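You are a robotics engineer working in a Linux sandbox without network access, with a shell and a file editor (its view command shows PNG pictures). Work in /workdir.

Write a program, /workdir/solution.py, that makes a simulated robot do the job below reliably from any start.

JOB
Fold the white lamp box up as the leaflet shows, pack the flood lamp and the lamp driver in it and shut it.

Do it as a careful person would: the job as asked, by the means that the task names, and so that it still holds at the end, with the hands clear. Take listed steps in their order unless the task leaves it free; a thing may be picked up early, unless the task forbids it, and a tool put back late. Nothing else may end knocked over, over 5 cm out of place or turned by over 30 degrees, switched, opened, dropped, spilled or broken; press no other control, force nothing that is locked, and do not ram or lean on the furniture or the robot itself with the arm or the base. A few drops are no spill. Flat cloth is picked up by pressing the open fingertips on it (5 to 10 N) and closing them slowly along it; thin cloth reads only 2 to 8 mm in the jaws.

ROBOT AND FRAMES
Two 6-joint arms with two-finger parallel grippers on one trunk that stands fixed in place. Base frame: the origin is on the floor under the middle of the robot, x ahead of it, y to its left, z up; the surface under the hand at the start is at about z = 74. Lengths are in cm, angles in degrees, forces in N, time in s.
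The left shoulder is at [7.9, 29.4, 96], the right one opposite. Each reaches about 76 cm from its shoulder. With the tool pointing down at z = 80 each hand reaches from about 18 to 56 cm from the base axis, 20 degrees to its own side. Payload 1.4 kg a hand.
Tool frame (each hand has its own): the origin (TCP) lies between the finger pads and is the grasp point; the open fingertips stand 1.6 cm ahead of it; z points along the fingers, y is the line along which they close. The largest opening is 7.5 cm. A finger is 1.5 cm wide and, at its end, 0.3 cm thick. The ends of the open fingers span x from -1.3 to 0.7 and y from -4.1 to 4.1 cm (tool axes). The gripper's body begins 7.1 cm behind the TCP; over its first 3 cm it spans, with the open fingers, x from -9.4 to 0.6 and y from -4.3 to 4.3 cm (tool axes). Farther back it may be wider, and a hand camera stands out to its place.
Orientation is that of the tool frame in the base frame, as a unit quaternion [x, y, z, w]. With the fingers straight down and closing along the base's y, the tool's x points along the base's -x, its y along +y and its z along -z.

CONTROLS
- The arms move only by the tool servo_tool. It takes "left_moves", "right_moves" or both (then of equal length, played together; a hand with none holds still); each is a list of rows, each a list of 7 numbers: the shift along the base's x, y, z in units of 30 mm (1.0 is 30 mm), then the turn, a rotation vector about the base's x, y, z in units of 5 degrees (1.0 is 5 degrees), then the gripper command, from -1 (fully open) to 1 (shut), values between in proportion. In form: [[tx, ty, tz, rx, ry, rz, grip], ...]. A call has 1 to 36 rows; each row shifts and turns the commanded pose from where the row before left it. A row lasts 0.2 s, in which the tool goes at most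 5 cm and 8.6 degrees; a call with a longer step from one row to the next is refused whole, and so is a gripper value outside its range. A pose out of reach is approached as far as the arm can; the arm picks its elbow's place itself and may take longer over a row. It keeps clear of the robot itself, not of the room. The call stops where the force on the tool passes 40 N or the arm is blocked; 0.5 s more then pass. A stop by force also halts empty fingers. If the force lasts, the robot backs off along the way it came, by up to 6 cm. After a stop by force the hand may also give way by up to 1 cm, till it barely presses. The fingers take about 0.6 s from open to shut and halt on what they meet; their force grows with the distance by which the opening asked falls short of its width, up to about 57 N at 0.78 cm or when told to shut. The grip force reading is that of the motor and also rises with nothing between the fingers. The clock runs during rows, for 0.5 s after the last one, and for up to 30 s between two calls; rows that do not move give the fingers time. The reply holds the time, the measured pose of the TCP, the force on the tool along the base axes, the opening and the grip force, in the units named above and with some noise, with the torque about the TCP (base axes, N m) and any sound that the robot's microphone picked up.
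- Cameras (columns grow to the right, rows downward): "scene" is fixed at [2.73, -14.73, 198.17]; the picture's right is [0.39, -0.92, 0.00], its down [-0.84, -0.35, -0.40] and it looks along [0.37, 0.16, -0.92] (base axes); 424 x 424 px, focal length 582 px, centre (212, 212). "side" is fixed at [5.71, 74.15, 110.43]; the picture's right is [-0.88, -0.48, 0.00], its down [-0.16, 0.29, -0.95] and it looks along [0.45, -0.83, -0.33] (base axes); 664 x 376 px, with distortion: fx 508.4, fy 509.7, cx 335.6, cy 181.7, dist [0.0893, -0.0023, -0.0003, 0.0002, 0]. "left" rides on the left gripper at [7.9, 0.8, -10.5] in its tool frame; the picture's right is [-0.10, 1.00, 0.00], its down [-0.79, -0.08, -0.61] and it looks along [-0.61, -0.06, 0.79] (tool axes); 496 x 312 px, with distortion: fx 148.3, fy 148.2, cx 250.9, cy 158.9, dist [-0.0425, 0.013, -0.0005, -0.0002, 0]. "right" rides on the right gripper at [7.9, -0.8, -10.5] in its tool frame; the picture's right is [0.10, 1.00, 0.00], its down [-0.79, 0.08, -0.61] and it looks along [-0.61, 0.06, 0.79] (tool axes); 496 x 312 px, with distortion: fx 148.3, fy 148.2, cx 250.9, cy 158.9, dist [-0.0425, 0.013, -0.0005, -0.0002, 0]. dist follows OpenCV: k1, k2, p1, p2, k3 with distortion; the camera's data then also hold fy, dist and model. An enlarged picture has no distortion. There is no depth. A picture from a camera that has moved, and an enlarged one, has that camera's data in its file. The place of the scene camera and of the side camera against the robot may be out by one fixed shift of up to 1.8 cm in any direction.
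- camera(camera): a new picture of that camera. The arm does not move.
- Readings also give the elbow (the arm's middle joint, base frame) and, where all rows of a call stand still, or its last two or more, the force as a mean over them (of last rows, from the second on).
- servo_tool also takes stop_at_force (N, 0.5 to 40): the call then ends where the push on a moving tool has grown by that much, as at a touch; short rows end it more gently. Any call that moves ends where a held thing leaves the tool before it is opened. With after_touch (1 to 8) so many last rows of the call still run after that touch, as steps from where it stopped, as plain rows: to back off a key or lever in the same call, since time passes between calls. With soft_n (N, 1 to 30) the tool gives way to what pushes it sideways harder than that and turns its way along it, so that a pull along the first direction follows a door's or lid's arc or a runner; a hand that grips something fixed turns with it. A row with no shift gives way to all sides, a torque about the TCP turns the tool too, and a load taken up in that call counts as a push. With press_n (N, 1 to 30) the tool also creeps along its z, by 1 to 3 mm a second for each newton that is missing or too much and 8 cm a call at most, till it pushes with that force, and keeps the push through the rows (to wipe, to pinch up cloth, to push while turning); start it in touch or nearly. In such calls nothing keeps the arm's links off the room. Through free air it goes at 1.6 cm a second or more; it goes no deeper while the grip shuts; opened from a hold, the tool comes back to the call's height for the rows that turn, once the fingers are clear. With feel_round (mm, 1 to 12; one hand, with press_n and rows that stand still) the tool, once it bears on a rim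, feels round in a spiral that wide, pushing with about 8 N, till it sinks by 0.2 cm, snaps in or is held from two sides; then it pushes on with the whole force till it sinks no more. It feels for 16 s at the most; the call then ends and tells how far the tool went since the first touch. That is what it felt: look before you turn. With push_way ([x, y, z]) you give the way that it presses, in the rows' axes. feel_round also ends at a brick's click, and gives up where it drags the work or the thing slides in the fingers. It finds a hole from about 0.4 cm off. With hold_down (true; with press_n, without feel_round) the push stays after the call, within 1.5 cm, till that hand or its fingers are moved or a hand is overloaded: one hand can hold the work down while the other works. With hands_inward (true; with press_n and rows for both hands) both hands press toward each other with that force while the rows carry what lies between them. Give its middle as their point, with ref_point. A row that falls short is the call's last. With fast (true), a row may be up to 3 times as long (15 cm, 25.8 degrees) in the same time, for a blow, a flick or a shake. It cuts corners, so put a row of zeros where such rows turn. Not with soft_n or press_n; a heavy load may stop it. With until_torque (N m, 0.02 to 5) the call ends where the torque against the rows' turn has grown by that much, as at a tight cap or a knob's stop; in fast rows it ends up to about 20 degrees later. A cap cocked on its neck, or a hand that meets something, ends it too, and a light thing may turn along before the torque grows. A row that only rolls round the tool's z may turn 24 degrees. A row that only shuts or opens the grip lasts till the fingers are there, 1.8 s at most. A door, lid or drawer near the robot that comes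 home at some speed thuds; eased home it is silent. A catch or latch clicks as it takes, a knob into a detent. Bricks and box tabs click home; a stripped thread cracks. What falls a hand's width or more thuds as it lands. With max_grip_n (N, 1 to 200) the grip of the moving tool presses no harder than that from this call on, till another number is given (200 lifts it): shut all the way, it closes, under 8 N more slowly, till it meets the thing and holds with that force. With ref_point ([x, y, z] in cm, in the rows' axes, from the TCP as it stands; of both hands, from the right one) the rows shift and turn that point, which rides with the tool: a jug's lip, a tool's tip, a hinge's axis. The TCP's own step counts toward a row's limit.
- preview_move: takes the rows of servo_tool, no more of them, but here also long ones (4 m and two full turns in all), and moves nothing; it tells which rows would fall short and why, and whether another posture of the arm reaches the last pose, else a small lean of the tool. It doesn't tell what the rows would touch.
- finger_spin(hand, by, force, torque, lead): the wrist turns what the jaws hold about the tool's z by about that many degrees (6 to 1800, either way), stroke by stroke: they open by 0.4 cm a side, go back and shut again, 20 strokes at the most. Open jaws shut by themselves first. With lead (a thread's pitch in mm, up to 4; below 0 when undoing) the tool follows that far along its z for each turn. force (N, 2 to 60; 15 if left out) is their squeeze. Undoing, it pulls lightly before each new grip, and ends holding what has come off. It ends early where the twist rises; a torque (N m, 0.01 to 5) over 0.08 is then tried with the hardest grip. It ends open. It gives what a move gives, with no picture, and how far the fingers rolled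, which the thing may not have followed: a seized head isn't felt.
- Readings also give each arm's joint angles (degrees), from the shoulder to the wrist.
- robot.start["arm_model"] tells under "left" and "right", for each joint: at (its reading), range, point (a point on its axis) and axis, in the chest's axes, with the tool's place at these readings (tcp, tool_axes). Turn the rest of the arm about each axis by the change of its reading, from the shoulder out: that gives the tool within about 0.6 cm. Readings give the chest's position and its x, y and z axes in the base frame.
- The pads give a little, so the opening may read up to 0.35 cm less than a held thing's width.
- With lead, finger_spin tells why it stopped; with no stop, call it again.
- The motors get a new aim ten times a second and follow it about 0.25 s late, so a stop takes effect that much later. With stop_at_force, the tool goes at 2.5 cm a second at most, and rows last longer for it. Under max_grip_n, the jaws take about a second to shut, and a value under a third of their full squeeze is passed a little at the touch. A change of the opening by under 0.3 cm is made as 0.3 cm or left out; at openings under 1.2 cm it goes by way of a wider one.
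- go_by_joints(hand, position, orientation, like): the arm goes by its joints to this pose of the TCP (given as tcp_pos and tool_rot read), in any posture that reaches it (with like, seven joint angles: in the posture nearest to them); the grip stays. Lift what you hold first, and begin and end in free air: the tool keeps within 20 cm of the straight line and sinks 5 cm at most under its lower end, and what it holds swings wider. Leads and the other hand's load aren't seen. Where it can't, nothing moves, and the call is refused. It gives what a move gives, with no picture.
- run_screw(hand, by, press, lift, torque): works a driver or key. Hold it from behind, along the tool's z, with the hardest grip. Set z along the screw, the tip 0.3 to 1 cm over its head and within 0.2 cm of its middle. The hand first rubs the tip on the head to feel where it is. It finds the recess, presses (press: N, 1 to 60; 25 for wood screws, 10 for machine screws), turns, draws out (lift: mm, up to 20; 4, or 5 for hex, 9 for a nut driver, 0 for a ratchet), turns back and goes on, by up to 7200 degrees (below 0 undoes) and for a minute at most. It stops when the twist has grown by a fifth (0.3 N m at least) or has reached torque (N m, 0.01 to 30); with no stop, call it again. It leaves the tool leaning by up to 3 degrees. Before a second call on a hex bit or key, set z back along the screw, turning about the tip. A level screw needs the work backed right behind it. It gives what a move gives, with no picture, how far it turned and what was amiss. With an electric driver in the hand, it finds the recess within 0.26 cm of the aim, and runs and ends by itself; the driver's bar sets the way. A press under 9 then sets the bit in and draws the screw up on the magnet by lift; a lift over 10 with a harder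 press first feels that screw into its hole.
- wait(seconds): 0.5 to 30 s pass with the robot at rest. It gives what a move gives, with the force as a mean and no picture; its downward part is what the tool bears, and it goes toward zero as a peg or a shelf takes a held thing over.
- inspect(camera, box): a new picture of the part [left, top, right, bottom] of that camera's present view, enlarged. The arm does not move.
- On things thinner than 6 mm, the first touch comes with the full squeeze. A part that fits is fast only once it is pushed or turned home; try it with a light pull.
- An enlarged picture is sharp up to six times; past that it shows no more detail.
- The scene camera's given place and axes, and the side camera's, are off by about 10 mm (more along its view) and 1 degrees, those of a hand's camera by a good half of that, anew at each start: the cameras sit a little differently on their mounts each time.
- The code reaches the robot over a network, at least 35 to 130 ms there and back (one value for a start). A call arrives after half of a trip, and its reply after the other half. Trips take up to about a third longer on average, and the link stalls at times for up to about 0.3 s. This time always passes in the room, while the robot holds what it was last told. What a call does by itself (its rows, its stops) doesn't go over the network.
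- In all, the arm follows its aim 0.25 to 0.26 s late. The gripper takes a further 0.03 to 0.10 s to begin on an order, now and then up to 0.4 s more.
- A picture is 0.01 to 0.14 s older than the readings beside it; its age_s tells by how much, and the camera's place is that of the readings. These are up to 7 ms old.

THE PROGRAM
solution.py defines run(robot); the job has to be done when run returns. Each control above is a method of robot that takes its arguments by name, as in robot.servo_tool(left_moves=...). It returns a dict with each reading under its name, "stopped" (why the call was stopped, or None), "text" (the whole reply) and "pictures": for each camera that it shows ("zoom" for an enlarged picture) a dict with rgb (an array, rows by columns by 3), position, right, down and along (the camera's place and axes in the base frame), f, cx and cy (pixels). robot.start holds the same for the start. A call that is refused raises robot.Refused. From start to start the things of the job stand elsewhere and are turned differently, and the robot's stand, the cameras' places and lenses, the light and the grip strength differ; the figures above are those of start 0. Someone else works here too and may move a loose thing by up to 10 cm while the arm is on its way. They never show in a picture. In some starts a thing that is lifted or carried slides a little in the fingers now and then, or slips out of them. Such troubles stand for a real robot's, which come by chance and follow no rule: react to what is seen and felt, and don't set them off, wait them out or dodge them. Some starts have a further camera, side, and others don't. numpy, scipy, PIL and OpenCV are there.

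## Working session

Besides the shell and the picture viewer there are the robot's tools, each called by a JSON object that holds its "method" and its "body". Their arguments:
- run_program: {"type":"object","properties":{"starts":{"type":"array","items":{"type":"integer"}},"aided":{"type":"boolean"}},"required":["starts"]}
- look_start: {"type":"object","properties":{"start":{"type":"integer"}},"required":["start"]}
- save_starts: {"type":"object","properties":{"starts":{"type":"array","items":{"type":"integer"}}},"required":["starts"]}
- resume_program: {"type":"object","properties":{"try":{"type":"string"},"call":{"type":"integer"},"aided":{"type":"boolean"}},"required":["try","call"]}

Start 0 reads:
clock: 0.0
left_tcp_pos: [33.54, 21.08, 94.99]
left_tool_rot: [0.004, 1.0, 0.004, 0.002]
left_wrist_force: [0.0, -0.6, 0.7]
left_ft_torque: [0.03, -0.05, 0.02]
left_finger_gap: 7.5
left_finger_force: 0.1
left_joint angles: [15.9, 13.3, 0.0, 96.5, 70.2, 90.5, 15.4]
left_elbow: [13.8, 27.81, 121.7]
right_tcp_pos: [31.13, -11.32, 95.12]
right_tool_rot: [-0.005, 1.0, 0.004, -0.002]
right_wrist_force: [1.3, 0.4, 0.3]
right_ft_torque: [-0.02, -0.01, 0.0]
right_finger_gap: 7.5
right_finger_force: 0.0
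right_joint angles: [32.1, 17.2, 0.0, 91.3, 71.4, 89.4, 31.5]
right_elbow: [14.3, -24.8, 121.2]
chest position: [-0.01, -0.01, 95.99]
chest axes: [[1.0, 0.0, 0.0], [0.0, 1.0, 0.0], [0.0, 0.0, 1.0]]
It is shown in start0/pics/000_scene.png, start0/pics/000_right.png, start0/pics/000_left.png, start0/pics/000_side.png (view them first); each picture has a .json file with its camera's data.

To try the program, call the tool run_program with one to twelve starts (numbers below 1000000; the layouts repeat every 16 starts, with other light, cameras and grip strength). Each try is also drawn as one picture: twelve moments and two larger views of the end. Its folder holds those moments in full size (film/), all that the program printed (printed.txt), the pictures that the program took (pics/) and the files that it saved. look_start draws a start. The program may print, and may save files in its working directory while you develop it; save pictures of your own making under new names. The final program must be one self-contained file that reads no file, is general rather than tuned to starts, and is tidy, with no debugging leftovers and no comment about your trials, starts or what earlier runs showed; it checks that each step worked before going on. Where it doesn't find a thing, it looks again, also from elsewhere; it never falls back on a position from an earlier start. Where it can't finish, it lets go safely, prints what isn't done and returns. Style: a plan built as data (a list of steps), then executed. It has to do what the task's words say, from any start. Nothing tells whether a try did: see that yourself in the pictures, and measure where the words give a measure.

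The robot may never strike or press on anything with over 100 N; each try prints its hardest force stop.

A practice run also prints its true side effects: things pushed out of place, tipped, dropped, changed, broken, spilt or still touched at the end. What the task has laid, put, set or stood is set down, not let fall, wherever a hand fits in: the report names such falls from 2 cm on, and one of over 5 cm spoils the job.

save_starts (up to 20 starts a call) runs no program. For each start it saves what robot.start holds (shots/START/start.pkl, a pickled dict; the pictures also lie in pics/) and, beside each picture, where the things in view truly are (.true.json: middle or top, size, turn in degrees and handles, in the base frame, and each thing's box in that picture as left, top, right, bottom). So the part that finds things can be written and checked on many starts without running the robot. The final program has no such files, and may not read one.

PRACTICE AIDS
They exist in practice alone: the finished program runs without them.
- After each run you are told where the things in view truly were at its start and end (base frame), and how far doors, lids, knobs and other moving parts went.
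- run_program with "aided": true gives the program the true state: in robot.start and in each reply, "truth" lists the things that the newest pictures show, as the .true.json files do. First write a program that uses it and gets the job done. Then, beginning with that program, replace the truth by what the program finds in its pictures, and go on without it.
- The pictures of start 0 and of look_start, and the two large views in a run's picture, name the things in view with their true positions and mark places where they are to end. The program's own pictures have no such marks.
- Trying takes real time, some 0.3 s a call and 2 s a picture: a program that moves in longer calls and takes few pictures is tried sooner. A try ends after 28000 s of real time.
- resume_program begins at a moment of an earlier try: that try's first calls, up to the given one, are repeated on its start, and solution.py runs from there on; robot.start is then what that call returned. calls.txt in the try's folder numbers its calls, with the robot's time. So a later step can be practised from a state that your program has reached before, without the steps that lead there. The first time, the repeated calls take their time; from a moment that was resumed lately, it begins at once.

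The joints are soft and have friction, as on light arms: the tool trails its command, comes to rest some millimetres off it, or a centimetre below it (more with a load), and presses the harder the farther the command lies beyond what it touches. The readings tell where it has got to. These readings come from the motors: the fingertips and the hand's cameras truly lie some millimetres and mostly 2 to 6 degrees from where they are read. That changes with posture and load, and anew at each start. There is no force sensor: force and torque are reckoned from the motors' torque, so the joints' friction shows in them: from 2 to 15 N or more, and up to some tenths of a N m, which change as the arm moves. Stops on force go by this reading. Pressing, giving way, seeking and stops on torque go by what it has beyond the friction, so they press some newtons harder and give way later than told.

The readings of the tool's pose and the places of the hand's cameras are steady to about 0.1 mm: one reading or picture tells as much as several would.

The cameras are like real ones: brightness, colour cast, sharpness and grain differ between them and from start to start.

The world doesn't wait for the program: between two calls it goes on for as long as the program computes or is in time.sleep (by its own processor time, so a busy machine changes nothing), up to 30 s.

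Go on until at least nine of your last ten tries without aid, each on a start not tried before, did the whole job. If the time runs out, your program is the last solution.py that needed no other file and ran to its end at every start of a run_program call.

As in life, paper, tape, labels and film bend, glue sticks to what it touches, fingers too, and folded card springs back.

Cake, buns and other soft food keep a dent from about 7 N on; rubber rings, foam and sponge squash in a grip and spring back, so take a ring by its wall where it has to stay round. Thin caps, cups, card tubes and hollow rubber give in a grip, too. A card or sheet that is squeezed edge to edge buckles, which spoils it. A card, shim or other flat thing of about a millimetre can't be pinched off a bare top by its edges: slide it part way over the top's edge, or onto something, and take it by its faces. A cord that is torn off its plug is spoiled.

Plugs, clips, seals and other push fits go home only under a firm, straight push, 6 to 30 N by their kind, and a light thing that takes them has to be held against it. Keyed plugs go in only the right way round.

```bash
cd /workdir; ls -laR . | head -50; cat start0/pics/*.json; nproc; free -g; python3 -V
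```

```text
.:
total 16
drwxr-xr-x  4 agent agent 4096 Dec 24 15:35 .
drwxr-xr-x 22 root  root  4096 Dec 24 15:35 ..
drwxr-xr-x  2 agent agent 4096 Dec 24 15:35 pics
drwxr-xr-x  3 agent agent 4096 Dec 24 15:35 start0

./pics:
total 8
drwxr-xr-x 2 agent agent 4096 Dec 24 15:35 .
drwxr-xr-x 4 agent agent 4096 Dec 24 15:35 ..

./start0:
total 12
drwxr-xr-x 3 agent agent 4096 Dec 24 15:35 .
drwxr-xr-x 4 agent agent 4096 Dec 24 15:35 ..
drwxr-xr-x 2 agent agent 4096 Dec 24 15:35 pics

./start0/pics:
total 996
drwxr-xr-x 2 agent agent   4096 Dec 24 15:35 .
drwxr-xr-x 3 agent agent   4096 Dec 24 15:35 ..
-rw-r--r-- 1 agent agent    275 Jan  1  1970 000_left.json
-rw-r--r-- 1 agent agent 205598 Jan  1  1970 000_left.png
-rw-r--r-- 1 agent agent    275 Jan  1  1970 000_right.json
-rw-r--r-- 1 agent agent 233346 Jan  1  1970 000_right.png
-rw-r--r-- 1 agent agent    195 Jan  1  1970 000_scene.json
-rw-r--r-- 1 agent agent 239520 Jan  1  1970 000_scene.png
-rw-r--r-- 1 agent agent    275 Jan  1  1970 000_side.json
-rw-r--r-- 1 agent agent 309559 Jan  1  1970 000_side.png
{"position": [25.47, 21.81, 105.46], "right": [0.1062, 0.9943, 0.0096], "down": [0.7842, -0.0897, 0.614], "along": [0.6113, -0.0576, -0.7893], "f": 148.3, "cx": 250.9, "cy": 158.9, "fy": 148.2, "dist": [-0.0425, 0.013, -0.0005, -0.0002, 0], "model": "radial", "age_s": 0.048}{"position": [23.32, -12.25, 105.58], "right": [-0.109, 0.9939, 0.0101], "down": [0.7885, 0.0803, 0.6098], "along": [0.6053, 0.0745, -0.7925], "f": 148.3, "cx": 250.9, "cy": 158.9, "fy": 148.2, "dist": [-0.0425, 0.013, -0.0005, -0.0002, 0], "model": "radial", "age_s": 0.026}{"position": [2.73, -14.73, 198.17], "right": [0.3873, -0.922, 0.0], "down": [-0.8448, -0.3549, -0.4006], "along": [0.3693, 0.1551, -0.9163], "f": 582.5, "cx": 212.0, "cy":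 212.0, "age_s": 0.031}{"position": [5.71, 74.15, 110.43], "right": [-0.8782, -0.4784, 0.0], "down": [-0.1561, 0.2865, -0.9453], "along": [0.4522, -0.8301, -0.3262], "f": 508.4, "cx": 335.6, "cy": 181.7, "fy": 509.7, "dist": [0.0893, -0.0023, -0.0003, 0.0002, 0], "model": "radial", "age_s": 0.025}2
               total        used        free      shared  buff/cache   available
Mem:               3           0           3           0           0           3
Swap:              0           0           0
Python 3.13.15
```

View /workdir/start0/pics/000_scene.png

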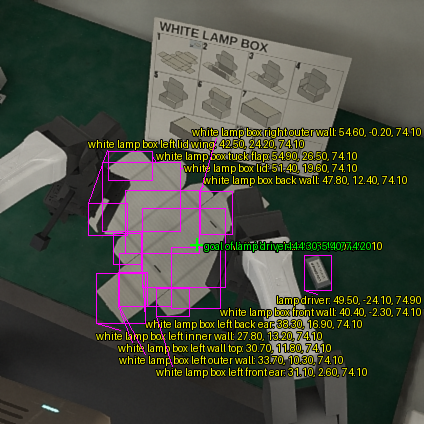

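View /workdir/start0/pics/000_right.png

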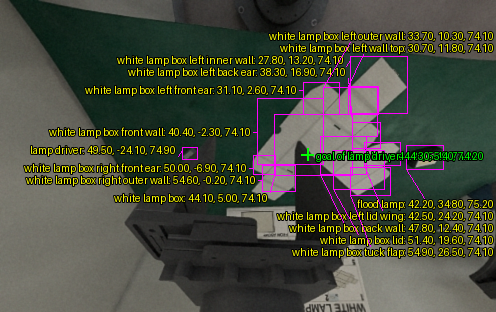

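View /workdir/start0/pics/000_left.png

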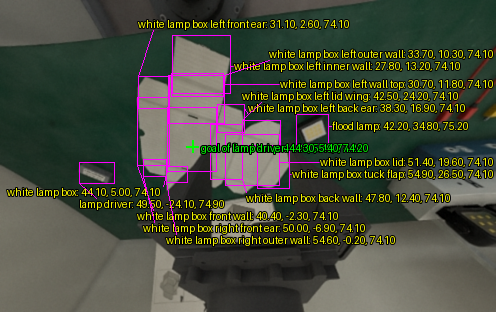

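View /workdir/start0/pics/000_side.png

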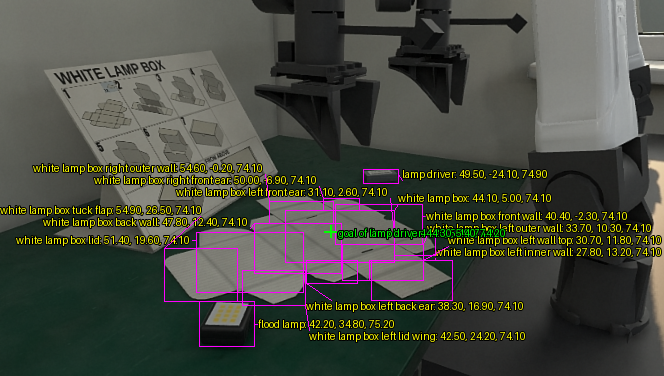

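{"method": "save_starts", "body": {"starts": [0,1,2,3,4,5,6,7,8,9,10,11,12,13,14,15]}}

```text
shots/0: start.pkl, pics/000_scene.true.json, pics/000_right.true.json, pics/000_left.true.json, pics/000_side.true.json
shots/1: start.pkl, pics/000_scene.true.json, pics/000_right.true.json, pics/000_left.true.json, pics/000_side.true.json
shots/2: start.pkl, pics/000_scene.true.json, pics/000_right.true.json, pics/000_left.true.json, pics/000_side.true.json
shots/3: start.pkl, pics/000_scene.true.json, pics/000_right.true.json, pics/000_left.true.json, pics/000_side.true.json
shots/4: start.pkl, pics/000_scene.true.json, pics/000_right.true.json, pics/000_left.true.json, pics/000_side.true.json
shots/5: start.pkl, pics/000_scene.true.json, pics/000_right.true.json, pics/000_left.true.json, pics/000_side.true.json
shots/6: start.pkl, pics/000_scene.true.json, pics/000_right.true.json, pics/000_left.true.json, pics/000_side.true.json
shots/7: start.pkl, pics/000_scene.true.json, pics/000_right.true.json, pics/000_left.true.json, pics/000_side.true.json
shots/8: start.pkl, pics/000_scene.true.json, pics/000_right.true.json, pics/000_left.true.json, pics/000_side.true.json
shots/9: start.pkl, pics/000_scene.true.json, pics/000_right.true.json, pics/000_left.true.json, pics/000_side.true.json
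shots/10: start.pkl, pics/000_scene.true.json, pics/000_right.true.json, pics/000_left.true.json, pics/000_side.true.json
shots/11: start.pkl, pics/000_scene.true.json, pics/000_right.true.json, pics/000_left.true.json, pics/000_side.true.json
shots/12: start.pkl, pics/000_scene.true.json, pics/000_right.true.json, pics/000_left.true.json, pics/000_side.true.json
shots/13: start.pkl, pics/000_scene.true.json, pics/000_right.true.json, pics/000_left.true.json, pics/000_side.true.json
shots/14: start.pkl, pics/000_scene.true.json, pics/000_right.true.json, pics/000_left.true.json, pics/000_side.true.json
shots/15: start.pkl, pics/000_scene.true.json, pics/000_right.true.json, pics/000_left.true.json, pics/000_side.true.json
```

```bash
cd /workdir; cat > solution.py <<'EOF'
import numpy as np, pickle
from PIL import Image
def run(robot):
    s = robot.start
    print({k:v for k,v in s.items() if k not in ('pictures',)})
    r = robot.inspect(camera='scene', box=[140,10,360,190])
    r = robot.inspect(camera='scene', box=[150,20,255,95])
    r = robot.inspect(camera='scene', box=[245,35,355,115])
    r = robot.inspect(camera='scene', box=[145,65,250,150])
    r = robot.inspect(camera='scene', box=[235,85,350,185])
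    r = robot.inspect(camera='scene', box=[140,105,250,175])
    r = robot.inspect(camera='scene', box=[80,140,280,340])
    r = robot.inspect(camera='side', box=[40,40,290,230])
    r = robot.inspect(camera='side', box=[150,170,470,360])
    print(r['text'])
EOF
```

```text
(no output)
```

{"method": "run_program", "body": {"starts": [0], "aided": true}}

```text
start 0: the program ran to its end; ended at 1 s after 9 calls; force stops 0; side effects: none; picture: runs/002_start0/film.png
truly, at the start (base frame, cm): white lamp box middle [44.1, 5.0, 74.1], turned -27.0 degrees; flood lamp middle [42.2, 34.8, 75.2], turned 115.0 degrees; white lamp box inside top [44.3, 5.4, 74.2], turned -27.0 degrees; lamp driver middle [49.5, -24.1, 74.9], turned 42.0 degrees; white lamp box left back ear middle [38.3, 16.9, 74.1], turned to 0.0 degrees (shut 90.0, open 0.0); white lamp box left lid wing middle [42.5, 24.2, 74.1], turned to 0.0 degrees (shut 90.0, open 0.0); white lamp box left inner wall middle [27.8, 13.2, 74.1], turned to -0.0 degrees (shut 90.0, open 0.0); white lamp box left wall top middle [30.7, 11.8, 74.1], turned to -0.0 degrees (shut 90.0, open 0.0); white lamp box left outer wall middle [33.7, 10.3, 74.1], turned to -0.0 degrees (shut 90.0, open 0.0); white lamp box front wall middle [40.4, -2.3, 74.1], turned to 0.0 degrees (shut 90.0, open 0.0); white lamp box left front ear middle [31.1, 2.6, 74.1], turned to -0.0 degrees (shut 90.0, open 0.0); white lamp box back wall middle [47.8, 12.4, 74.1], turned to -0.0 degrees (shut 90.0, open 0.0); white lamp box lid middle [51.4, 19.6, 74.1], turned to -0.0 degrees (shut 90.0, open 0.0); white lamp box right front ear middle [50.0, -6.9, 74.1], turned to -0.0 degrees (shut 90.0, open 0.0); white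 lamp box tuck flap middle [54.9, 26.5, 74.1], turned to -0.0 degrees (shut 90.0, open 0.0); white lamp box right outer wall middle [54.6, -0.2, 74.1], turned to -0.0 degrees (shut 90.0, open 0.0)
truly, at the end (base frame, cm): white lamp box middle [44.1, 5.0, 74.1], turned -27.0 degrees; flood lamp middle [42.2, 34.8, 75.2], turned 115.0 degrees; white lamp box inside top [44.3, 5.4, 74.2], turned -27.0 degrees; lamp driver middle [49.5, -24.1, 74.9], turned 42.0 degrees; white lamp box left back ear middle [38.3, 16.9, 74.1], turned to 0.0 degrees (shut 90.0, open 0.0); white lamp box left lid wing middle [42.5, 24.2, 74.1], turned to 0.0 degrees (shut 90.0, open 0.0); white lamp box left inner wall middle [27.8, 13.2, 74.1], turned to -0.0 degrees (shut 90.0, open 0.0); white lamp box left wall top middle [30.7, 11.8, 74.1], turned to -0.0 degrees (shut 90.0, open 0.0); white lamp box left outer wall middle [33.7, 10.3, 74.1], turned to -0.0 degrees (shut 90.0, open 0.0); white lamp box front wall middle [40.4, -2.3, 74.1], turned to 0.0 degrees (shut 90.0, open 0.0); white lamp box left front ear middle [31.1, 2.6, 74.1], turned to -0.0 degrees (shut 90.0, open 0.0); white lamp box back wall middle [47.8, 12.4, 74.1], turned to -0.0 degrees (shut 90.0, open 0.0); white lamp box lid middle [51.4, 19.6, 74.1], turned to -0.0 degrees (shut 90.0, open 0.0); white lamp box right front ear middle [50.0, -6.9, 74.1], turned to -0.0 degrees (shut 90.0, open 0.0); white lamp box tuck flap middle [54.9, 26.5, 74.1], turned to -0.0 degrees (shut 90.0, open 0.0); white lamp box right outer wall middle [54.6, -0.2, 74.1], turned to -0.0 degrees (shut 90.0, open 0.0)
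truly, parts that move: white lamp box left back ear turns from 90 (shut) to 0 (open) degrees: 0 at the start, 0 to 0 on the way, 0 at the end; white lamp box left lid wing turns from 90 (shut) to 0 (open) degrees: 0 at the start, 0 to 0 on the way, 0 at the end; white lamp box left inner wall turns from 90 (shut) to 0 (open) degrees: -0 at the start, -0 to -0 on the way, -0 at the end; white lamp box left wall top turns from 90 (shut) to 0 (open) degrees: -0 at the start, -0 to -0 on the way, -0 at the end; white lamp box left outer wall turns from 90 (shut) to 0 (open) degrees: -0 at the start, -0 to -0 on the way, -0 at the end; white lamp box front wall turns from 90 (shut) to 0 (open) degrees: 0 at the start, 0 to 0 on the way, 0 at the end; white lamp box left front ear turns from 90 (shut) to 0 (open) degrees: -0 at the start, -0 to -0 on the way, -0 at the end; white lamp box back wall turns from 90 (shut) to 0 (open) degrees: -0 at the start, -0 to -0 on the way, -0 at the end
ot': [33.0, 1.4, 74.1], 'now': -0.0, 'shut_open': [90.0, 0.0]}, {'name': 'white lamp box back wall', 'centre': [47.8, 12.4, 74.1], 'moves': 'turns', 'axis': [0.89, -0.45, 0.0], 'pivot': [46.4, 9.6, 74.1], 'now': -0.0, 'shut_open': [90.0, 0.0]}, {'name': 'white lamp box lid', 'centre': [51.4, 19.6, 74.1], 'moves': 'turns', 'axis': [0.89, -0.45, 0.0], 'pivot': [49.2, 15.1, 74.1], 'now': -0.0, 'shut_open': [90.0, 0.0]}, {'name': 'white lamp box right front ear', 'centre': [50.0, -6.9, 74.1], 'handles': [[51.6, -7.3, 74.1]], 'moves': 'turns', 'axis': [-0.45, -0.89, 0.0], 'pivot': [47.9, -6.1, 74.1], 'now': -0.0, 'shut_open': [90.0, 0.0]}, {'name': 'white lamp box tuck flap', 'centre': [54.9, 26.5, 74.1], 'handles': [[55.8, 28.3, 74.1]], 'moves': 'turns', 'axis': [0.89, -0.45, 0.0], 'pivot': [53.7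, 24.0, 74.1], 'now': -0.0, 'shut_open': [90.0, 0.0]}, {'name': 'white lamp box right outer wall', 'centre': [54.6, -0.2, 74.1], 'moves': 'turns', 'axis': [-0.45, -0.89, 0.0], 'pivot': [51.8, 1.2, 74.1], 'now': -0.0, 'shut_open': [90.0, 0.0]}], 'arm_model': {'left': {'at': [15.94, 13.32, 0.0, 96.49, 70.16, 90.51, 15.43], 'range': [[-148.0, 173.0], [-88.0, 118.0], [0.0, 0.0], [2.0, 175.0], [-88.0, 88.0], [2.0, 178.0], [-118.0, 118.0]], 'point': [[6.0, 30.0, -4.09], [7.92, 29.45, 0.0], [7.92, 29.45, 0.0], [13.77, 27.78, 25.69], [37.89, 20.89, 23.03], [41.69, 19.81, 15.63], [37.9, 20.92, 12.1]], 'axis': [[0.0, 0.0, -1.0], [0.2746, 0.9616, 0.0], [0.0, 0.0, 0.0], [0.2746, 0.9616, 0.0], [0.2746, 0.9616, 0.0], [0.9616, -0.2746, 0.0005], [-0.0029, -0.0084, 1.0]], 'slides': [False, False, False, False, False, False, False], 'tcp': [33.54, 21.07, -1.01], 'tool_axes': [[-1.0, 0.0088, -0.0028], [0.0088, 0.9999, 0.0084], [0.0029, 0.0084, -1.0]]}, 'right': {'at': [32.11, 17.21, 0.0, 91.31, 71.42, 89.44, 31.47], 'range': [[-148.0, 173.0], [-88.0, 118.0], [0.0, 0.0], [2.0, 175.0], [-88.0, 88.0], [2.0, 178.0], [-118.0, 118.0]], 'point': [[6.0, -30.0, -4.09], [7.69, -28.93, 0.0], [7.69, -28.93, 0.0], [14.31, -24.78, 25.22], [35.6, -11.42, 23.12], [38.95, -9.32, 15.73], [35.59, -11.39, 12.19]], 'axis': [[0.0, 0.0, 1.0], [-0.5316, 0.847, 0.0], [0.0, 0.0, 0.0], [-0.5316, 0.847, 0.0], [-0.5316, 0.847, 0.0], [-0.847, -0.5316, -0.001], [-0.0044, 0.0088, -1.0]], 'slides': [False, False, False, False, False, False, False], 'tcp': [31.14, -11.32, -0.89], 'tool_axes': [[-0.9999, -0.0113, 0.0043], [-0.0112, 0.9999, 0.0089], [-0.0044, 0.0088, -1.0]]}}}
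2.01 times; it has an f, cx and cy of its own
```

```bash
cd /workdir; ls -R runs/002_start0; cat runs/002_start0/calls.txt; python3 -c "
import json
for c in ['scene','right','left','side']:
    d=json.load(open(f'shots/0/pics/000_{c}.true.json'))
    print(c)
    for t in (d if isinstance(d,list) else d.get('things',d)): print('  ',t)
" | cut -c1-420 | head -60
```

```text
runs/002_start0:
calls.txt
film
film.png
pics
printed.txt
solution.py

runs/002_start0/film:
00_0s.png
01_0s.png
02_0s.png
03_0s.png
04_0s.png
05_0s.png
06_1s.png
07_1s.png
08_1s.png
09_1s.png
10_1s.png
11_1s.png

runs/002_start0/pics:
000_left.json
000_left.png
000_right.json
000_right.png
000_scene.json
000_scene.png
000_side.json
000_side.png
001_zoom.json
001_zoom.png
002_zoom.json
002_zoom.png
003_zoom.json
003_zoom.png
004_zoom.json
004_zoom.png
005_zoom.json
005_zoom.png
006_zoom.json
006_zoom.png
007_zoom.json
007_zoom.png
008_zoom.json
008_zoom.png
009_zoom.json
009_zoom.png
1 0.1 s inspect
2 0.1 s inspect
3 0.2 s inspect
4 0.3 s inspect
5 0.3 s inspect
6 0.4 s inspect
7 0.5 s inspect
8 0.6 s inspect
9 0.6 s inspect
scene
   {'name': 'white lamp box', 'centre': [44.1, 5.0, 74.1], 'size': [17.1, 10.2, 0.2], 'yaw': -27.0, 'tilt': 0, 'foot_top_z': [74.0, 74.2], 'box': [142, 208, 225, 287]}
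   {'name': 'flood lamp', 'centre': [42.2, 34.8, 75.2], 'size': [5.6, 5.0, 2.4], 'yaw': 115.0, 'tilt': 0, 'foot_top_z': [74.0, 76.4]}
   {'name': 'white lamp box inside', 'top': [44.3, 5.4, 74.2], 'size': [13.2, 7.6], 'yaw': -27.0}
   {'name': 'lamp driver', 'centre': [49.5, -24.1, 74.9], 'size': [7.0, 3.2, 1.8], 'yaw': 42.0, 'tilt': 0, 'foot_top_z': [74.0, 75.8], 'box': [304, 255, 331, 290]}
   {'name': 'white lamp box left back ear', 'centre': [38.3, 16.9, 74.1], 'handles': [[36.6, 17.3, 74.1]], 'moves': 'turns', 'axis': [0.45, 0.89, 0.0], 'pivot': [40.4, 16.1, 74.1], 'now': 0.0, 'shut_open': [90.0, 0.0], 'box': [113, 233, 141, 264]}
   {'name': 'white lamp box left lid wing', 'centre': [42.5, 24.2, 74.1], 'handles': [[40.9, 26.0, 74.1]], 'moves': 'turns', 'axis': [0.45, 0.89, 0.0], 'pivot': [44.5, 23.0, 74.1], 'now': 0.0, 'shut_open': [90.0, 0.0], 'box': [88, 203, 127, 235]}
   {'name': 'white lamp box left inner wall', 'centre': [27.8, 13.2, 74.1], 'handles': [[25.7, 14.3, 74.1]], 'moves': 'turns', 'axis': [0.45, 0.89, 0.0], 'pivot': [30.5, 11.9, 74.1], 'now': -0.0, 'shut_open': [90.0, 0.0], 'box': [96, 273, 145, 323]}
   {'name': 'white lamp box left wall top', 'centre': [30.7, 11.8, 74.1], 'moves': 'turns', 'axis': [0.45, 0.89, 0.0], 'pivot': [30.9, 11.7, 74.1], 'now': -0.0, 'shut_open': [90.0, 0.0], 'box': [118, 272, 147, 306]}
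   {'name': 'white lamp box left outer wall', 'centre': [33.7, 10.3, 74.1], 'moves': 'turns', 'axis': [0.45, 0.89, 0.0], 'pivot': [36.4, 8.9, 74.1], 'now': -0.0, 'shut_open': [90.0, 0.0], 'box': [119, 253, 171, 306]}
   {'name': 'white lamp box front wall', 'centre': [40.4, -2.3, 74.1], 'moves': 'turns', 'axis': [-0.89, 0.45, 0.0], 'pivot': [41.8, 0.5, 74.1], 'now': 0.0, 'shut_open': [90.0, 0.0], 'box': [171, 247, 220, 308]}
   {'name': 'white lamp box left front ear', 'centre': [31.1, 2.6, 74.1], 'handles': [[29.7, 3.7, 74.1]], 'moves': 'turns', 'axis': [0.45, 0.89, 0.0], 'pivot': [33.0, 1.4, 74.1], 'now': -0.0, 'shut_open': [90.0, 0.0], 'box': [156, 288, 189, 316]}
   {'name': 'white lamp box back wall', 'centre': [47.8, 12.4, 74.1], 'moves': 'turns', 'axis': [0.89, -0.45, 0.0], 'pivot': [46.4, 9.6, 74.1], 'now': -0.0, 'shut_open': [90.0, 0.0], 'box': [125, 190, 199, 253]}
   {'name': 'white lamp box lid', 'centre': [51.4, 19.6, 74.1], 'moves': 'turns', 'axis': [0.89, -0.45, 0.0], 'pivot': [49.2, 15.1, 74.1], 'now': -0.0, 'shut_open': [90.0, 0.0], 'box': [102, 162, 180, 231]}
   {'name': 'white lamp box right front ear', 'centre': [50.0, -6.9, 74.1], 'handles': [[51.6, -7.3, 74.1]], 'moves': 'turns', 'axis': [-0.45, -0.89, 0.0], 'pivot': [47.9, -6.1, 74.1], 'now': -0.0, 'shut_open': [90.0, 0.0]}
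   {'name': 'white lamp box tuck flap', 'centre': [54.9, 26.5, 74.1], 'handles': [[55.8, 28.3, 74.1]], 'moves': 'turns', 'axis': [0.89, -0.45, 0.0], 'pivot': [53.7, 24.0, 74.1], 'now': -0.0, 'shut_open': [90.0, 0.0], 'box': [108, 151, 152, 180]}
   {'name': 'white lamp box right outer wall', 'centre': [54.6, -0.2, 74.1], 'moves': 'turns', 'axis': [-0.45, -0.89, 0.0], 'pivot': [51.8, 1.2, 74.1], 'now': -0.0, 'shut_open': [90.0, 0.0], 'box': [200, 191, 232, 234]}
right
   {'name': 'white lamp box', 'centre': [44.1, 5.0, 74.1], 'size': [17.1, 10.2, 0.2], 'yaw': -27.0, 'tilt': 0, 'foot_top_z': [74.0, 74.2], 'box': [274, 114, 352, 175]}
   {'name': 'flood lamp', 'centre': [42.2, 34.8, 75.2], 'size': [5.6, 5.0, 2.4], 'yaw': 115.0, 'tilt': 0, 'foot_top_z': [74.0, 76.4], 'box': [406, 145, 443, 169]}
   {'name': 'white lamp box inside', 'top': [44.3, 5.4, 74.2], 'size': [13.2, 7.6], 'yaw': -27.0}
   {'name': 'lamp driver', 'centre': [49.5, -24.1, 74.9], 'size': [7.0, 3.2, 1.8], 'yaw': 42.0, 'tilt': 0, 'foot_top_z': [74.0, 75.8], 'box': [182, 147, 197, 159]}
   {'name': 'white lamp box left back ear', 'centre': [38.3, 16.9, 74.1], 'handles': [[36.6, 17.3, 74.1]], 'moves': 'turns', 'axis': [0.45, 0.89, 0.0], 'pivot': [40.4, 16.1, 74.1], 'now': 0.0, 'shut_open': [90.0, 0.0], 'box': [352, 122, 380, 148]}
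   {'name': 'white lamp box left lid wing', 'centre': [42.5, 24.2, 74.1], 'handles': [[40.9, 26.0, 74.1]], 'moves': 'turns', 'axis': [0.45, 0.89, 0.0], 'pivot': [44.5, 23.0, 74.1], 'now': 0.0, 'shut_open': [90.0, 0.0], 'box': [364, 142, 400, 165]}
   {'name': 'white lamp box left inner wall', 'centre': [27.8, 13.2, 74.1], 'handles': [[25.7, 14.3, 74.1]], 'moves': 'turns', 'axis': [0.45, 0.89, 0.0], 'pivot': [30.5, 11.9, 74.1], 'now': -0.0, 'shut_open': [90.0, 0.0], 'box': [350, 56, 407, 113]}
   {'name': 'white lamp box left wall top', 'centre': [30.7, 11.8, 74.1], 'moves': 'turns', 'axis': [0.45, 0.89, 0.0], 'pivot': [30.9, 11.7, 74.1], 'now': -0.0, 'shut_open': [90.0, 0.0], 'box': [348, 86, 378, 114]}
   {'name': 'white lamp box left outer wall', 'centre': [33.7, 10.3, 74.1], 'moves': 'turns', 'axis': [0.45, 0.89, 0.0], 'pivot': [36.4, 8.9, 74.1], 'now': -0.0, 'shut_open': [90.0, 0.0], 'box': [323, 87, 377, 136]}
   {'name': 'white lamp box front wall', 'centre': [40.4, -2.3, 74.1], 'moves': 'turns', 'axis': [-0.89, 0.45, 0.0], 'pivot': [41.8, 0.5, 74.1], 'now': 0.0, 'shut_open': [90.0, 0.0], 'box': [257, 98, 323, 164]}
   {'name': 'white lamp box left front ear', 'centre': [31.1, 2.6, 74.1], 'handles': [[29.7, 3.7, 74.1]], 'moves': 'turns', 'axis': [0.45, 0.89, 0.0], 'pivot': [33.0, 1.4, 74.1], 'now': -0.0, 'shut_open': [90.0, 0.0], 'box': [303, 82, 339, 114]}
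   {'name': 'white lamp box back wall', 'centre': [47.8, 12.4, 74.1], 'moves': 'turns', 'axis': [0.89, -0.45, 0.0], 'pivot': [46.4, 9.6, 74.1], 'now': -0.0, 'shut_open': [90.0, 0.0], 'box': [320, 136, 366, 174]}
   {'name': 'white lamp box lid', 'centre': [51.4, 19.6, 74.1], 'moves': 'turns', 'axis': [0.89, -0.45, 0.0], 'pivot': [49.2, 15.1, 74.1], 'now': -0.0, 'shut_open': [90.0, 0.0], 'box': [333, 150, 384, 189]}
   {'name': 'white lamp box right front ear', 'centre': [50.0, -6.9, 74.1], 'handles': [[51.6, -7.3, 74.1]], 'moves': 'turns', 'axis': [-0.45, -0.89, 0.0], 'pivot': [47.9, -6.1, 74.1], 'now': -0.0, 'shut_open': [90.0, 0.0], 'box': [253, 155, 275, 174]}
   {'name': 'white lamp box tuck flap', 'centre': [54.9, 26.5, 74.1], 'handles': [[55.8, 28.3, 74.1]], 'moves': 'turns', 'axis': [0.89, -0.45, 0.0], 'pivot': [53.7, 24.0, 74.1], 'now': -0.0, 'shut_open': [90.0, 0.0], 'box': [350, 167, 390, 195]}
   {'name': 'white lamp box right outer wall', 'centre': [54.6, -0.2, 74.1], 'moves': 'turns', 'axis': [-0.45, -0.89, 0.0], 'pivot': [51.8, 1.2, 74.1], 'now': -0.0, 'shut_open': [90.0, 0.0], 'box': [262, 165, 295, 191]}
left
   {'name': 'white lamp box', 'centre': [44.1, 5.0, 74.1], 'size': [17.1, 10.2, 0.2], 'yaw': -27.0, 'tilt': 0, 'foot_top_z': [74.0, 74.2], 'box': [167, 107, 216, 171]}
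   {'name': 'flood lamp', 'centre': [42.2, 34.8, 75.2], 'size': [5.6, 5.0, 2.4], 'yaw': 115.0, 'tilt': 0, 'foot_top_z': [74.0, 76.4], 'box': [296, 114, 328, 144]}
   {'name': 'white lamp box inside', 'top': [44.3, 5.4, 74.2], 'size': [13.2, 7.6], 'yaw': -27.0}
   {'name': 'lamp driver', 'centre': [49.5, -24.1, 74.9], 'size': [7.0, 3.2, 1.8], 'yaw': 42.0, 'tilt': 0, 'foot_top_z': [74.0, 75.8], 'box': [79, 162, 114, 183]}
   {'name': 'white lamp box left back ear', 'centre': [38.3, 16.9, 74.1], 'handles': [[36.6, 17.3, 74.1]], 'moves': 'turns', 'axis': [0.45, 0.89, 0.0], 'pivot': [40.4, 16.1, 74.1], 'now': 0.0, 'shut_open': [90.0, 0.0], 'box': [217, 104, 244, 132]}
   {'name': 'white lamp box left lid wing', 'centre': [42.5, 24.2, 74.1], 'handles': [[40.9, 26.0, 74.1]], 'moves': 'turns', 'axis': [0.45, 0.89, 0.0], 'pivot': [44.5, 23.0, 74.1], 'now': 0.0, 'shut_open': [90.0, 0.0], 'box': [242, 120, 280, 145]}
   {'name': 'white lamp box left inner wall', 'centre': [27.8, 13.2, 74.1], 'handles': [[25.7, 14.3, 74.1]], 'moves': 'turns', 'axis': [0.45, 0.89, 0.0], 'pivot': [30.5, 11.9, 74.1], 'now': -0.0, 'shut_open': [90.0, 0.0], 'box': [172, 35, 230, 93]}
   {'name': 'white lamp box left wall top', 'centre': [30.7, 11.8, 74.1], 'moves': 'turns', 'axis': [0.45, 0.89, 0.0], 'pivot': [30.9, 11.7, 74.1], 'now': -0.0, 'shut_open': [90.0, 0.0], 'box': [171, 73, 223, 96]}
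   {'name': 'white lamp box left outer wall', 'centre': [33.7, 10.3, 74.1], 'moves': 'turns', 'axis': [0.45, 0.89, 0.0], 'pivot': [36.4, 8.9, 74.1], 'now': -0.0, 'shut_open': [90.0, 0.0], 'box': [168, 75, 224, 123]}
   {'name': 'white lamp box front wall', 'centre': [40.4, -2.3, 74.1], 'moves': 'turns', 'axis': [-0.89, 0.45, 0.0], 'pivot': [41.8, 0.5, 74.1], 'now': 0.0, 'shut_open': [90.0, 0.0], 'box': [137, 97, 169, 165]}
   {'name': 'white lamp box left front ear', 'centre': [31.1, 2.6, 74.1], 'handles': [[29.7, 3.7, 74.1]], 'moves': 'turns', 'axis': [0.45, 0.89, 0.0], 'pivot': [33.0, 1.4, 74.1], 'now': -0.0, 'shut_open': [90.0, 0.0], 'box': [138, 76, 169, 108]}
   {'name': 'white lamp box back wall', 'centre': [47.8, 12.4, 74.1], 'moves': 'turns', 'axis': [0.89, -0.45, 0.0], 'pivot': [46.4, 9.6, 74.1], 'now': -0.0, 'shut_open': [90.0, 0.0], 'box': [210, 124, 242, 179]}
   {'name': 'white lamp box lid', 'centre': [51.4, 19.6, 74.1], 'moves': 'turns', 'axis': [0.89, -0.45, 0.0], 'pivot': [49.2, 15.1, 74.1], 'now': -0.0, 'shut_open': [90.0, 0.0], 'box': [225, 134, 279, 185]}
   {'name': 'white lamp box right front ear', 'centre': [50.0, -6.9, 74.1], 'handles': [[51.6, -7.3, 74.1]], 'moves': 'turns', 'axis': [-0.45, -0.89, 0.0], 'pivot': [47.9, -6.1, 74.1], 'now': -0.0, 'shut_open': [90.0, 0.0], 'box': [143, 159, 166, 176]}
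   {'name': 'white lamp box tuck flap', 'centre': [54.9, 26.5, 74.1], 'handles': [[55.8, 28.3, 74.1]], 'moves': 'turns', 'axis': [0.89, -0.45, 0.0], 'pivot': [53.7, 24.0, 74.1], 'now': -0.0, 'shut_open': [90.0, 0.0], 'box': [257, 148, 289, 188]}
   {'name': 'white lamp box right outer wall', 'centre': [54.6, -0.2, 74.1], 'moves': 'turns', 'axis': [-0.45, -0.89, 0.0], 'pivot': [51.8, 1.2, 74.1], 'now': -0.0, 'shut_open': [90.0, 0.0], 'box': [166, 166, 187, 182]}
side
   {'name': 'white lamp box', 'centre': [44.1, 5.0, 74.1], 'size': [17.1, 10.2, 0.2], 'yaw': -27.0, 'tilt': 0, 'foot_top_z': [74.0, 74.2], 'box': [285, 210, 394, 262]}
   {'name': 'flood lamp', 'centre': [42.2, 34.8, 75.2], 'size': [5.6, 5.0, 2.4], 'yaw': 115.0, 'tilt': 0, 'foot_top_z': [74.0, 76.4], 'box': [199, 301, 254, 346]}
   {'name': 'white lamp box inside', 'top': [44.3, 5.4, 74.2], 'size': [13.2, 7.6], 'yaw': -27.0}
   {'name': 'lamp driver', 'centre': [49.5, -24.1, 74.9], 'size': [7.0, 3.2, 1.8], 'yaw': 42.0, 'tilt': 0, 'foot_top_z': [74.0, 75.8], 'box': [363, 169, 398, 183]}
   {'name': 'white lamp box left back ear', 'centre': [38.3, 16.9, 74.1], 'handles': [[36.6, 17.3, 74.1]], 'moves': 'turns', 'axis': [0.45, 0.89, 0.0], 'pivot': [40.4, 16.1, 74.1], 'now': 0.0, 'shut_open': [90.0, 0.0], 'box': [306, 260, 357, 283]}
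   {'name': 'white lamp box left lid wing', 'centre': [42.5, 24.2, 74.1], 'handles': [[40.9, 26.0, 74.1]], 'moves': 'turns', 'axis': [0.45, 0.89, 0.0], 'pivot': [44.5, 23.0, 74.1], 'now': 0.0, 'shut_open': [90.0, 0.0], 'box': [242, 270, 305, 305]}
   {'name': 'white lamp box left inner wall', 'centre': [27.8, 13.2, 74.1], 'handles': [[25.7, 14.3, 74.1]], 'moves': 'turns', 'axis': [0.45, 0.89, 0.0], 'pivot': [30.5, 11.9, 74.1], 'now': -0.0, 'shut_open': [90.0, 0.0], 'box': [371, 260, 452, 300]}
   {'name': 'white lamp box left wall top', 'centre': [30.7, 11.8, 74.1], 'moves': 'turns', 'axis': [0.45, 0.89, 0.0], 'pivot': [30.9, 11.7, 74.1], 'now': -0.0, 'shut_open': [90.0, 0.0], 'box': [369, 260, 423, 280]}
```

View /workdir/runs/002_start0/pics/001_zoom.png

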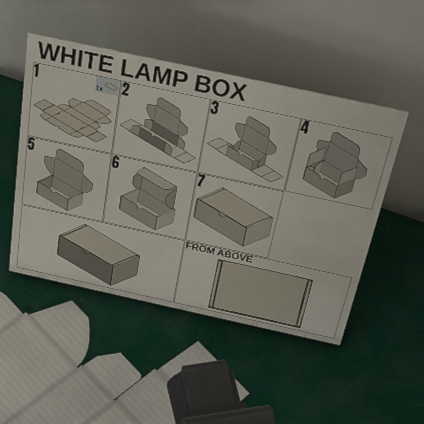

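View /workdir/runs/002_start0/pics/002_zoom.png

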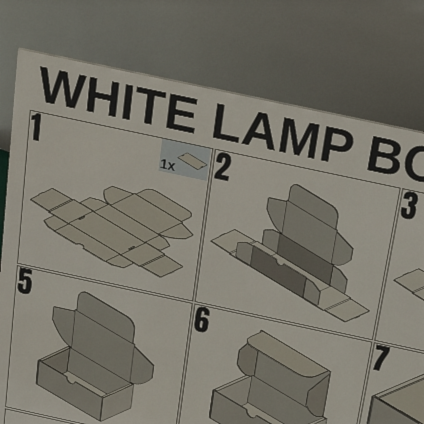

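View /workdir/runs/002_start0/pics/003_zoom.png

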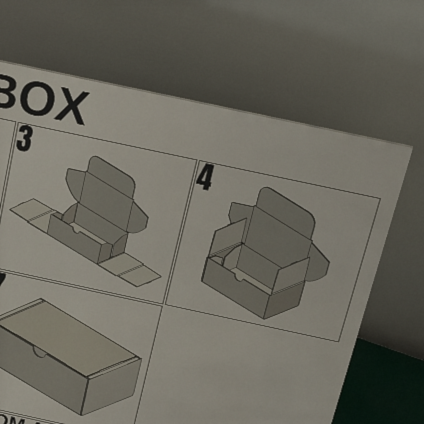

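View /workdir/runs/002_start0/pics/004_zoom.png

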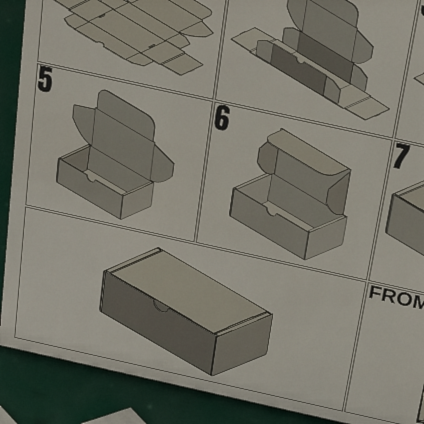

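View /workdir/runs/002_start0/pics/005_zoom.png

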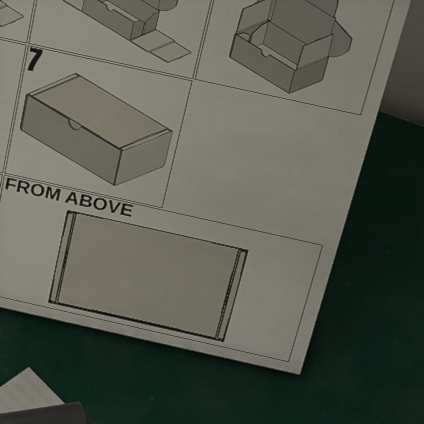

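View /workdir/runs/002_start0/pics/007_zoom.png

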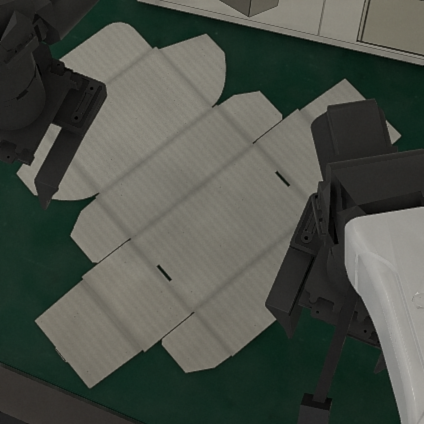

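View /workdir/runs/002_start0/pics/009_zoom.png

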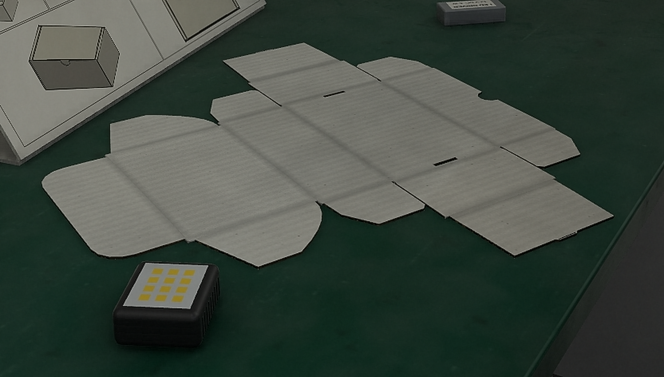

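```bash
cd /workdir; cat > /tmp/a.py <<'EOF'
import json,pickle,numpy as np
from PIL import Image
ims=[]
for s in range(16):
    st=pickle.load(open(f'shots/{s}/start.pkl','rb'))
    th={}
    for c in st['pictures']:
        for t in json.load(open(f'shots/{s}/pics/000_{c}.true.json')): th[t['name']]=t
    print(s, list(st['pictures']), 'L',st['left_tcp_pos'],'R',st['right_tcp_pos'], 'chest',st['chest position'])
    for n,t in th.items():
        if 'moves' not in t: print('    ',n,t.get('centre',t.get('top')),t['size'],t['yaw'],t.get('foot_top_z'))
    print('    scene', st['pictures']['scene']['position'], st['pictures']['scene']['f'], st['pictures']['scene']['rgb'].shape)
    ims.append(st['pictures']['scene']['rgb'])
print(st.keys())
h=max(i.shape[0] for i in ims); w=max(i.shape[1] for i in ims)
M=np.zeros((h*4,w*4,3),np.uint8)
for k,i in enumerate(ims): M[k//4*h:k//4*h+i.shape[0],k%4*w:k%4*w+i.shape[1]]=i
Image.fromarray(M).save('pics/all_scene.png')
EOF
python3 /tmp/a.py; pip list 2>/dev/null
```

```text
Traceback (most recent call last):
  File "/tmp/a.py", line 8, in <module>
    for t in json.load(open(f'shots/{s}/pics/000_{c}.true.json')): th[t['name']]=t
                                                                      ~^^^^^^^^
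TypeError: string indices must be integers, not 'str'
```

View /workdir/pics/all_scene.png

```text
The path /workdir/pics/all_scene.png does not exist. Please provide a valid path.
```

```bash
cd /workdir; head -c 600 shots/0/pics/000_scene.true.json; sed -i "s/for t in json.load(open(f'shots\/{s}\/pics\/000_{c}.true.json')):/for t in json.load(open(f'shots\/{s}\/pics\/000_{c}.true.json'))['things']:/" /tmp/a.py; python3 /tmp/a.py; pip list 2>/dev/null
```

```text
{"time_s": 0.0, "things": [{"name": "white lamp box", "centre": [44.1, 5.0, 74.1], "size": [17.1, 10.2, 0.2], "yaw": -27.0, "tilt": 0, "foot_top_z": [74.0, 74.2], "box": [142, 208, 225, 287]}, {"name": "flood lamp", "centre": [42.2, 34.8, 75.2], "size": [5.6, 5.0, 2.4], "yaw": 115.0, "tilt": 0, "foot_top_z": [74.0, 76.4]}, {"name": "white lamp box inside", "top": [44.3, 5.4, 74.2], "size": [13.2, 7.6], "yaw": -27.0}, {"name": "lamp driver", "centre": [49.5, -24.1, 74.9], "size": [7.0, 3.2, 1.8], "yaw": 42.0, "tilt": 0, "foot_top_z": [74.0, 75.8], "box": [304, 255, 331, 290]}, {"name": "white l0 ['scene', 'right', 'left', 'side'] L [33.54, 21.08, 94.99] R [31.13, -11.32, 95.12] chest [-0.01, -0.01, 95.99]
     white lamp box [44.1, 5.0, 74.1] [17.1, 10.2, 0.2] -27.0 [74.0, 74.2]
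     flood lamp [42.2, 34.8, 75.2] [5.6, 5.0, 2.4] 115.0 [74.0, 76.4]
     white lamp box inside [44.3, 5.4, 74.2] [13.2, 7.6] -27.0 None
     lamp driver [49.5, -24.1, 74.9] [7.0, 3.2, 1.8] 42.0 [74.0, 75.8]
    scene [  2.73 -14.73 198.17] 582.5 (424, 424, 3)
1 ['scene', 'right', 'left', 'side'] L [35.9, 47.14, 95.42] R [33.7, -25.18, 101.25] chest [0.01, -0.0, 96.0]
     white lamp box [42.6, -12.1, 74.1] [17.1, 10.2, 0.2] -43.0 [74.0, 74.2]
     flood lamp [54.2, 28.6, 75.2] [5.6, 5.0, 2.4] 172.0 [74.0, 76.4]
     white lamp box inside [42.9, -11.8, 74.2] [13.2, 7.6] -43.0 None
     lamp driver [54.9, -35.1, 74.9] [7.0, 3.2, 1.8] -62.0 [74.0, 75.8]Traceback (most recent call last):
  File "/tmp/a.py", line 11, in <module>
    if 'moves' not in t: print('    ',n,t.get('centre',t.get('top')),t['size'],t['yaw'],t.get('foot_top_z'))
                                                                     ~^^^^^^^^
KeyError: 'size'
```

View /workdir/pics/all_scene.png

```text
The path /workdir/pics/all_scene.png does not exist. Please provide a valid path.
```

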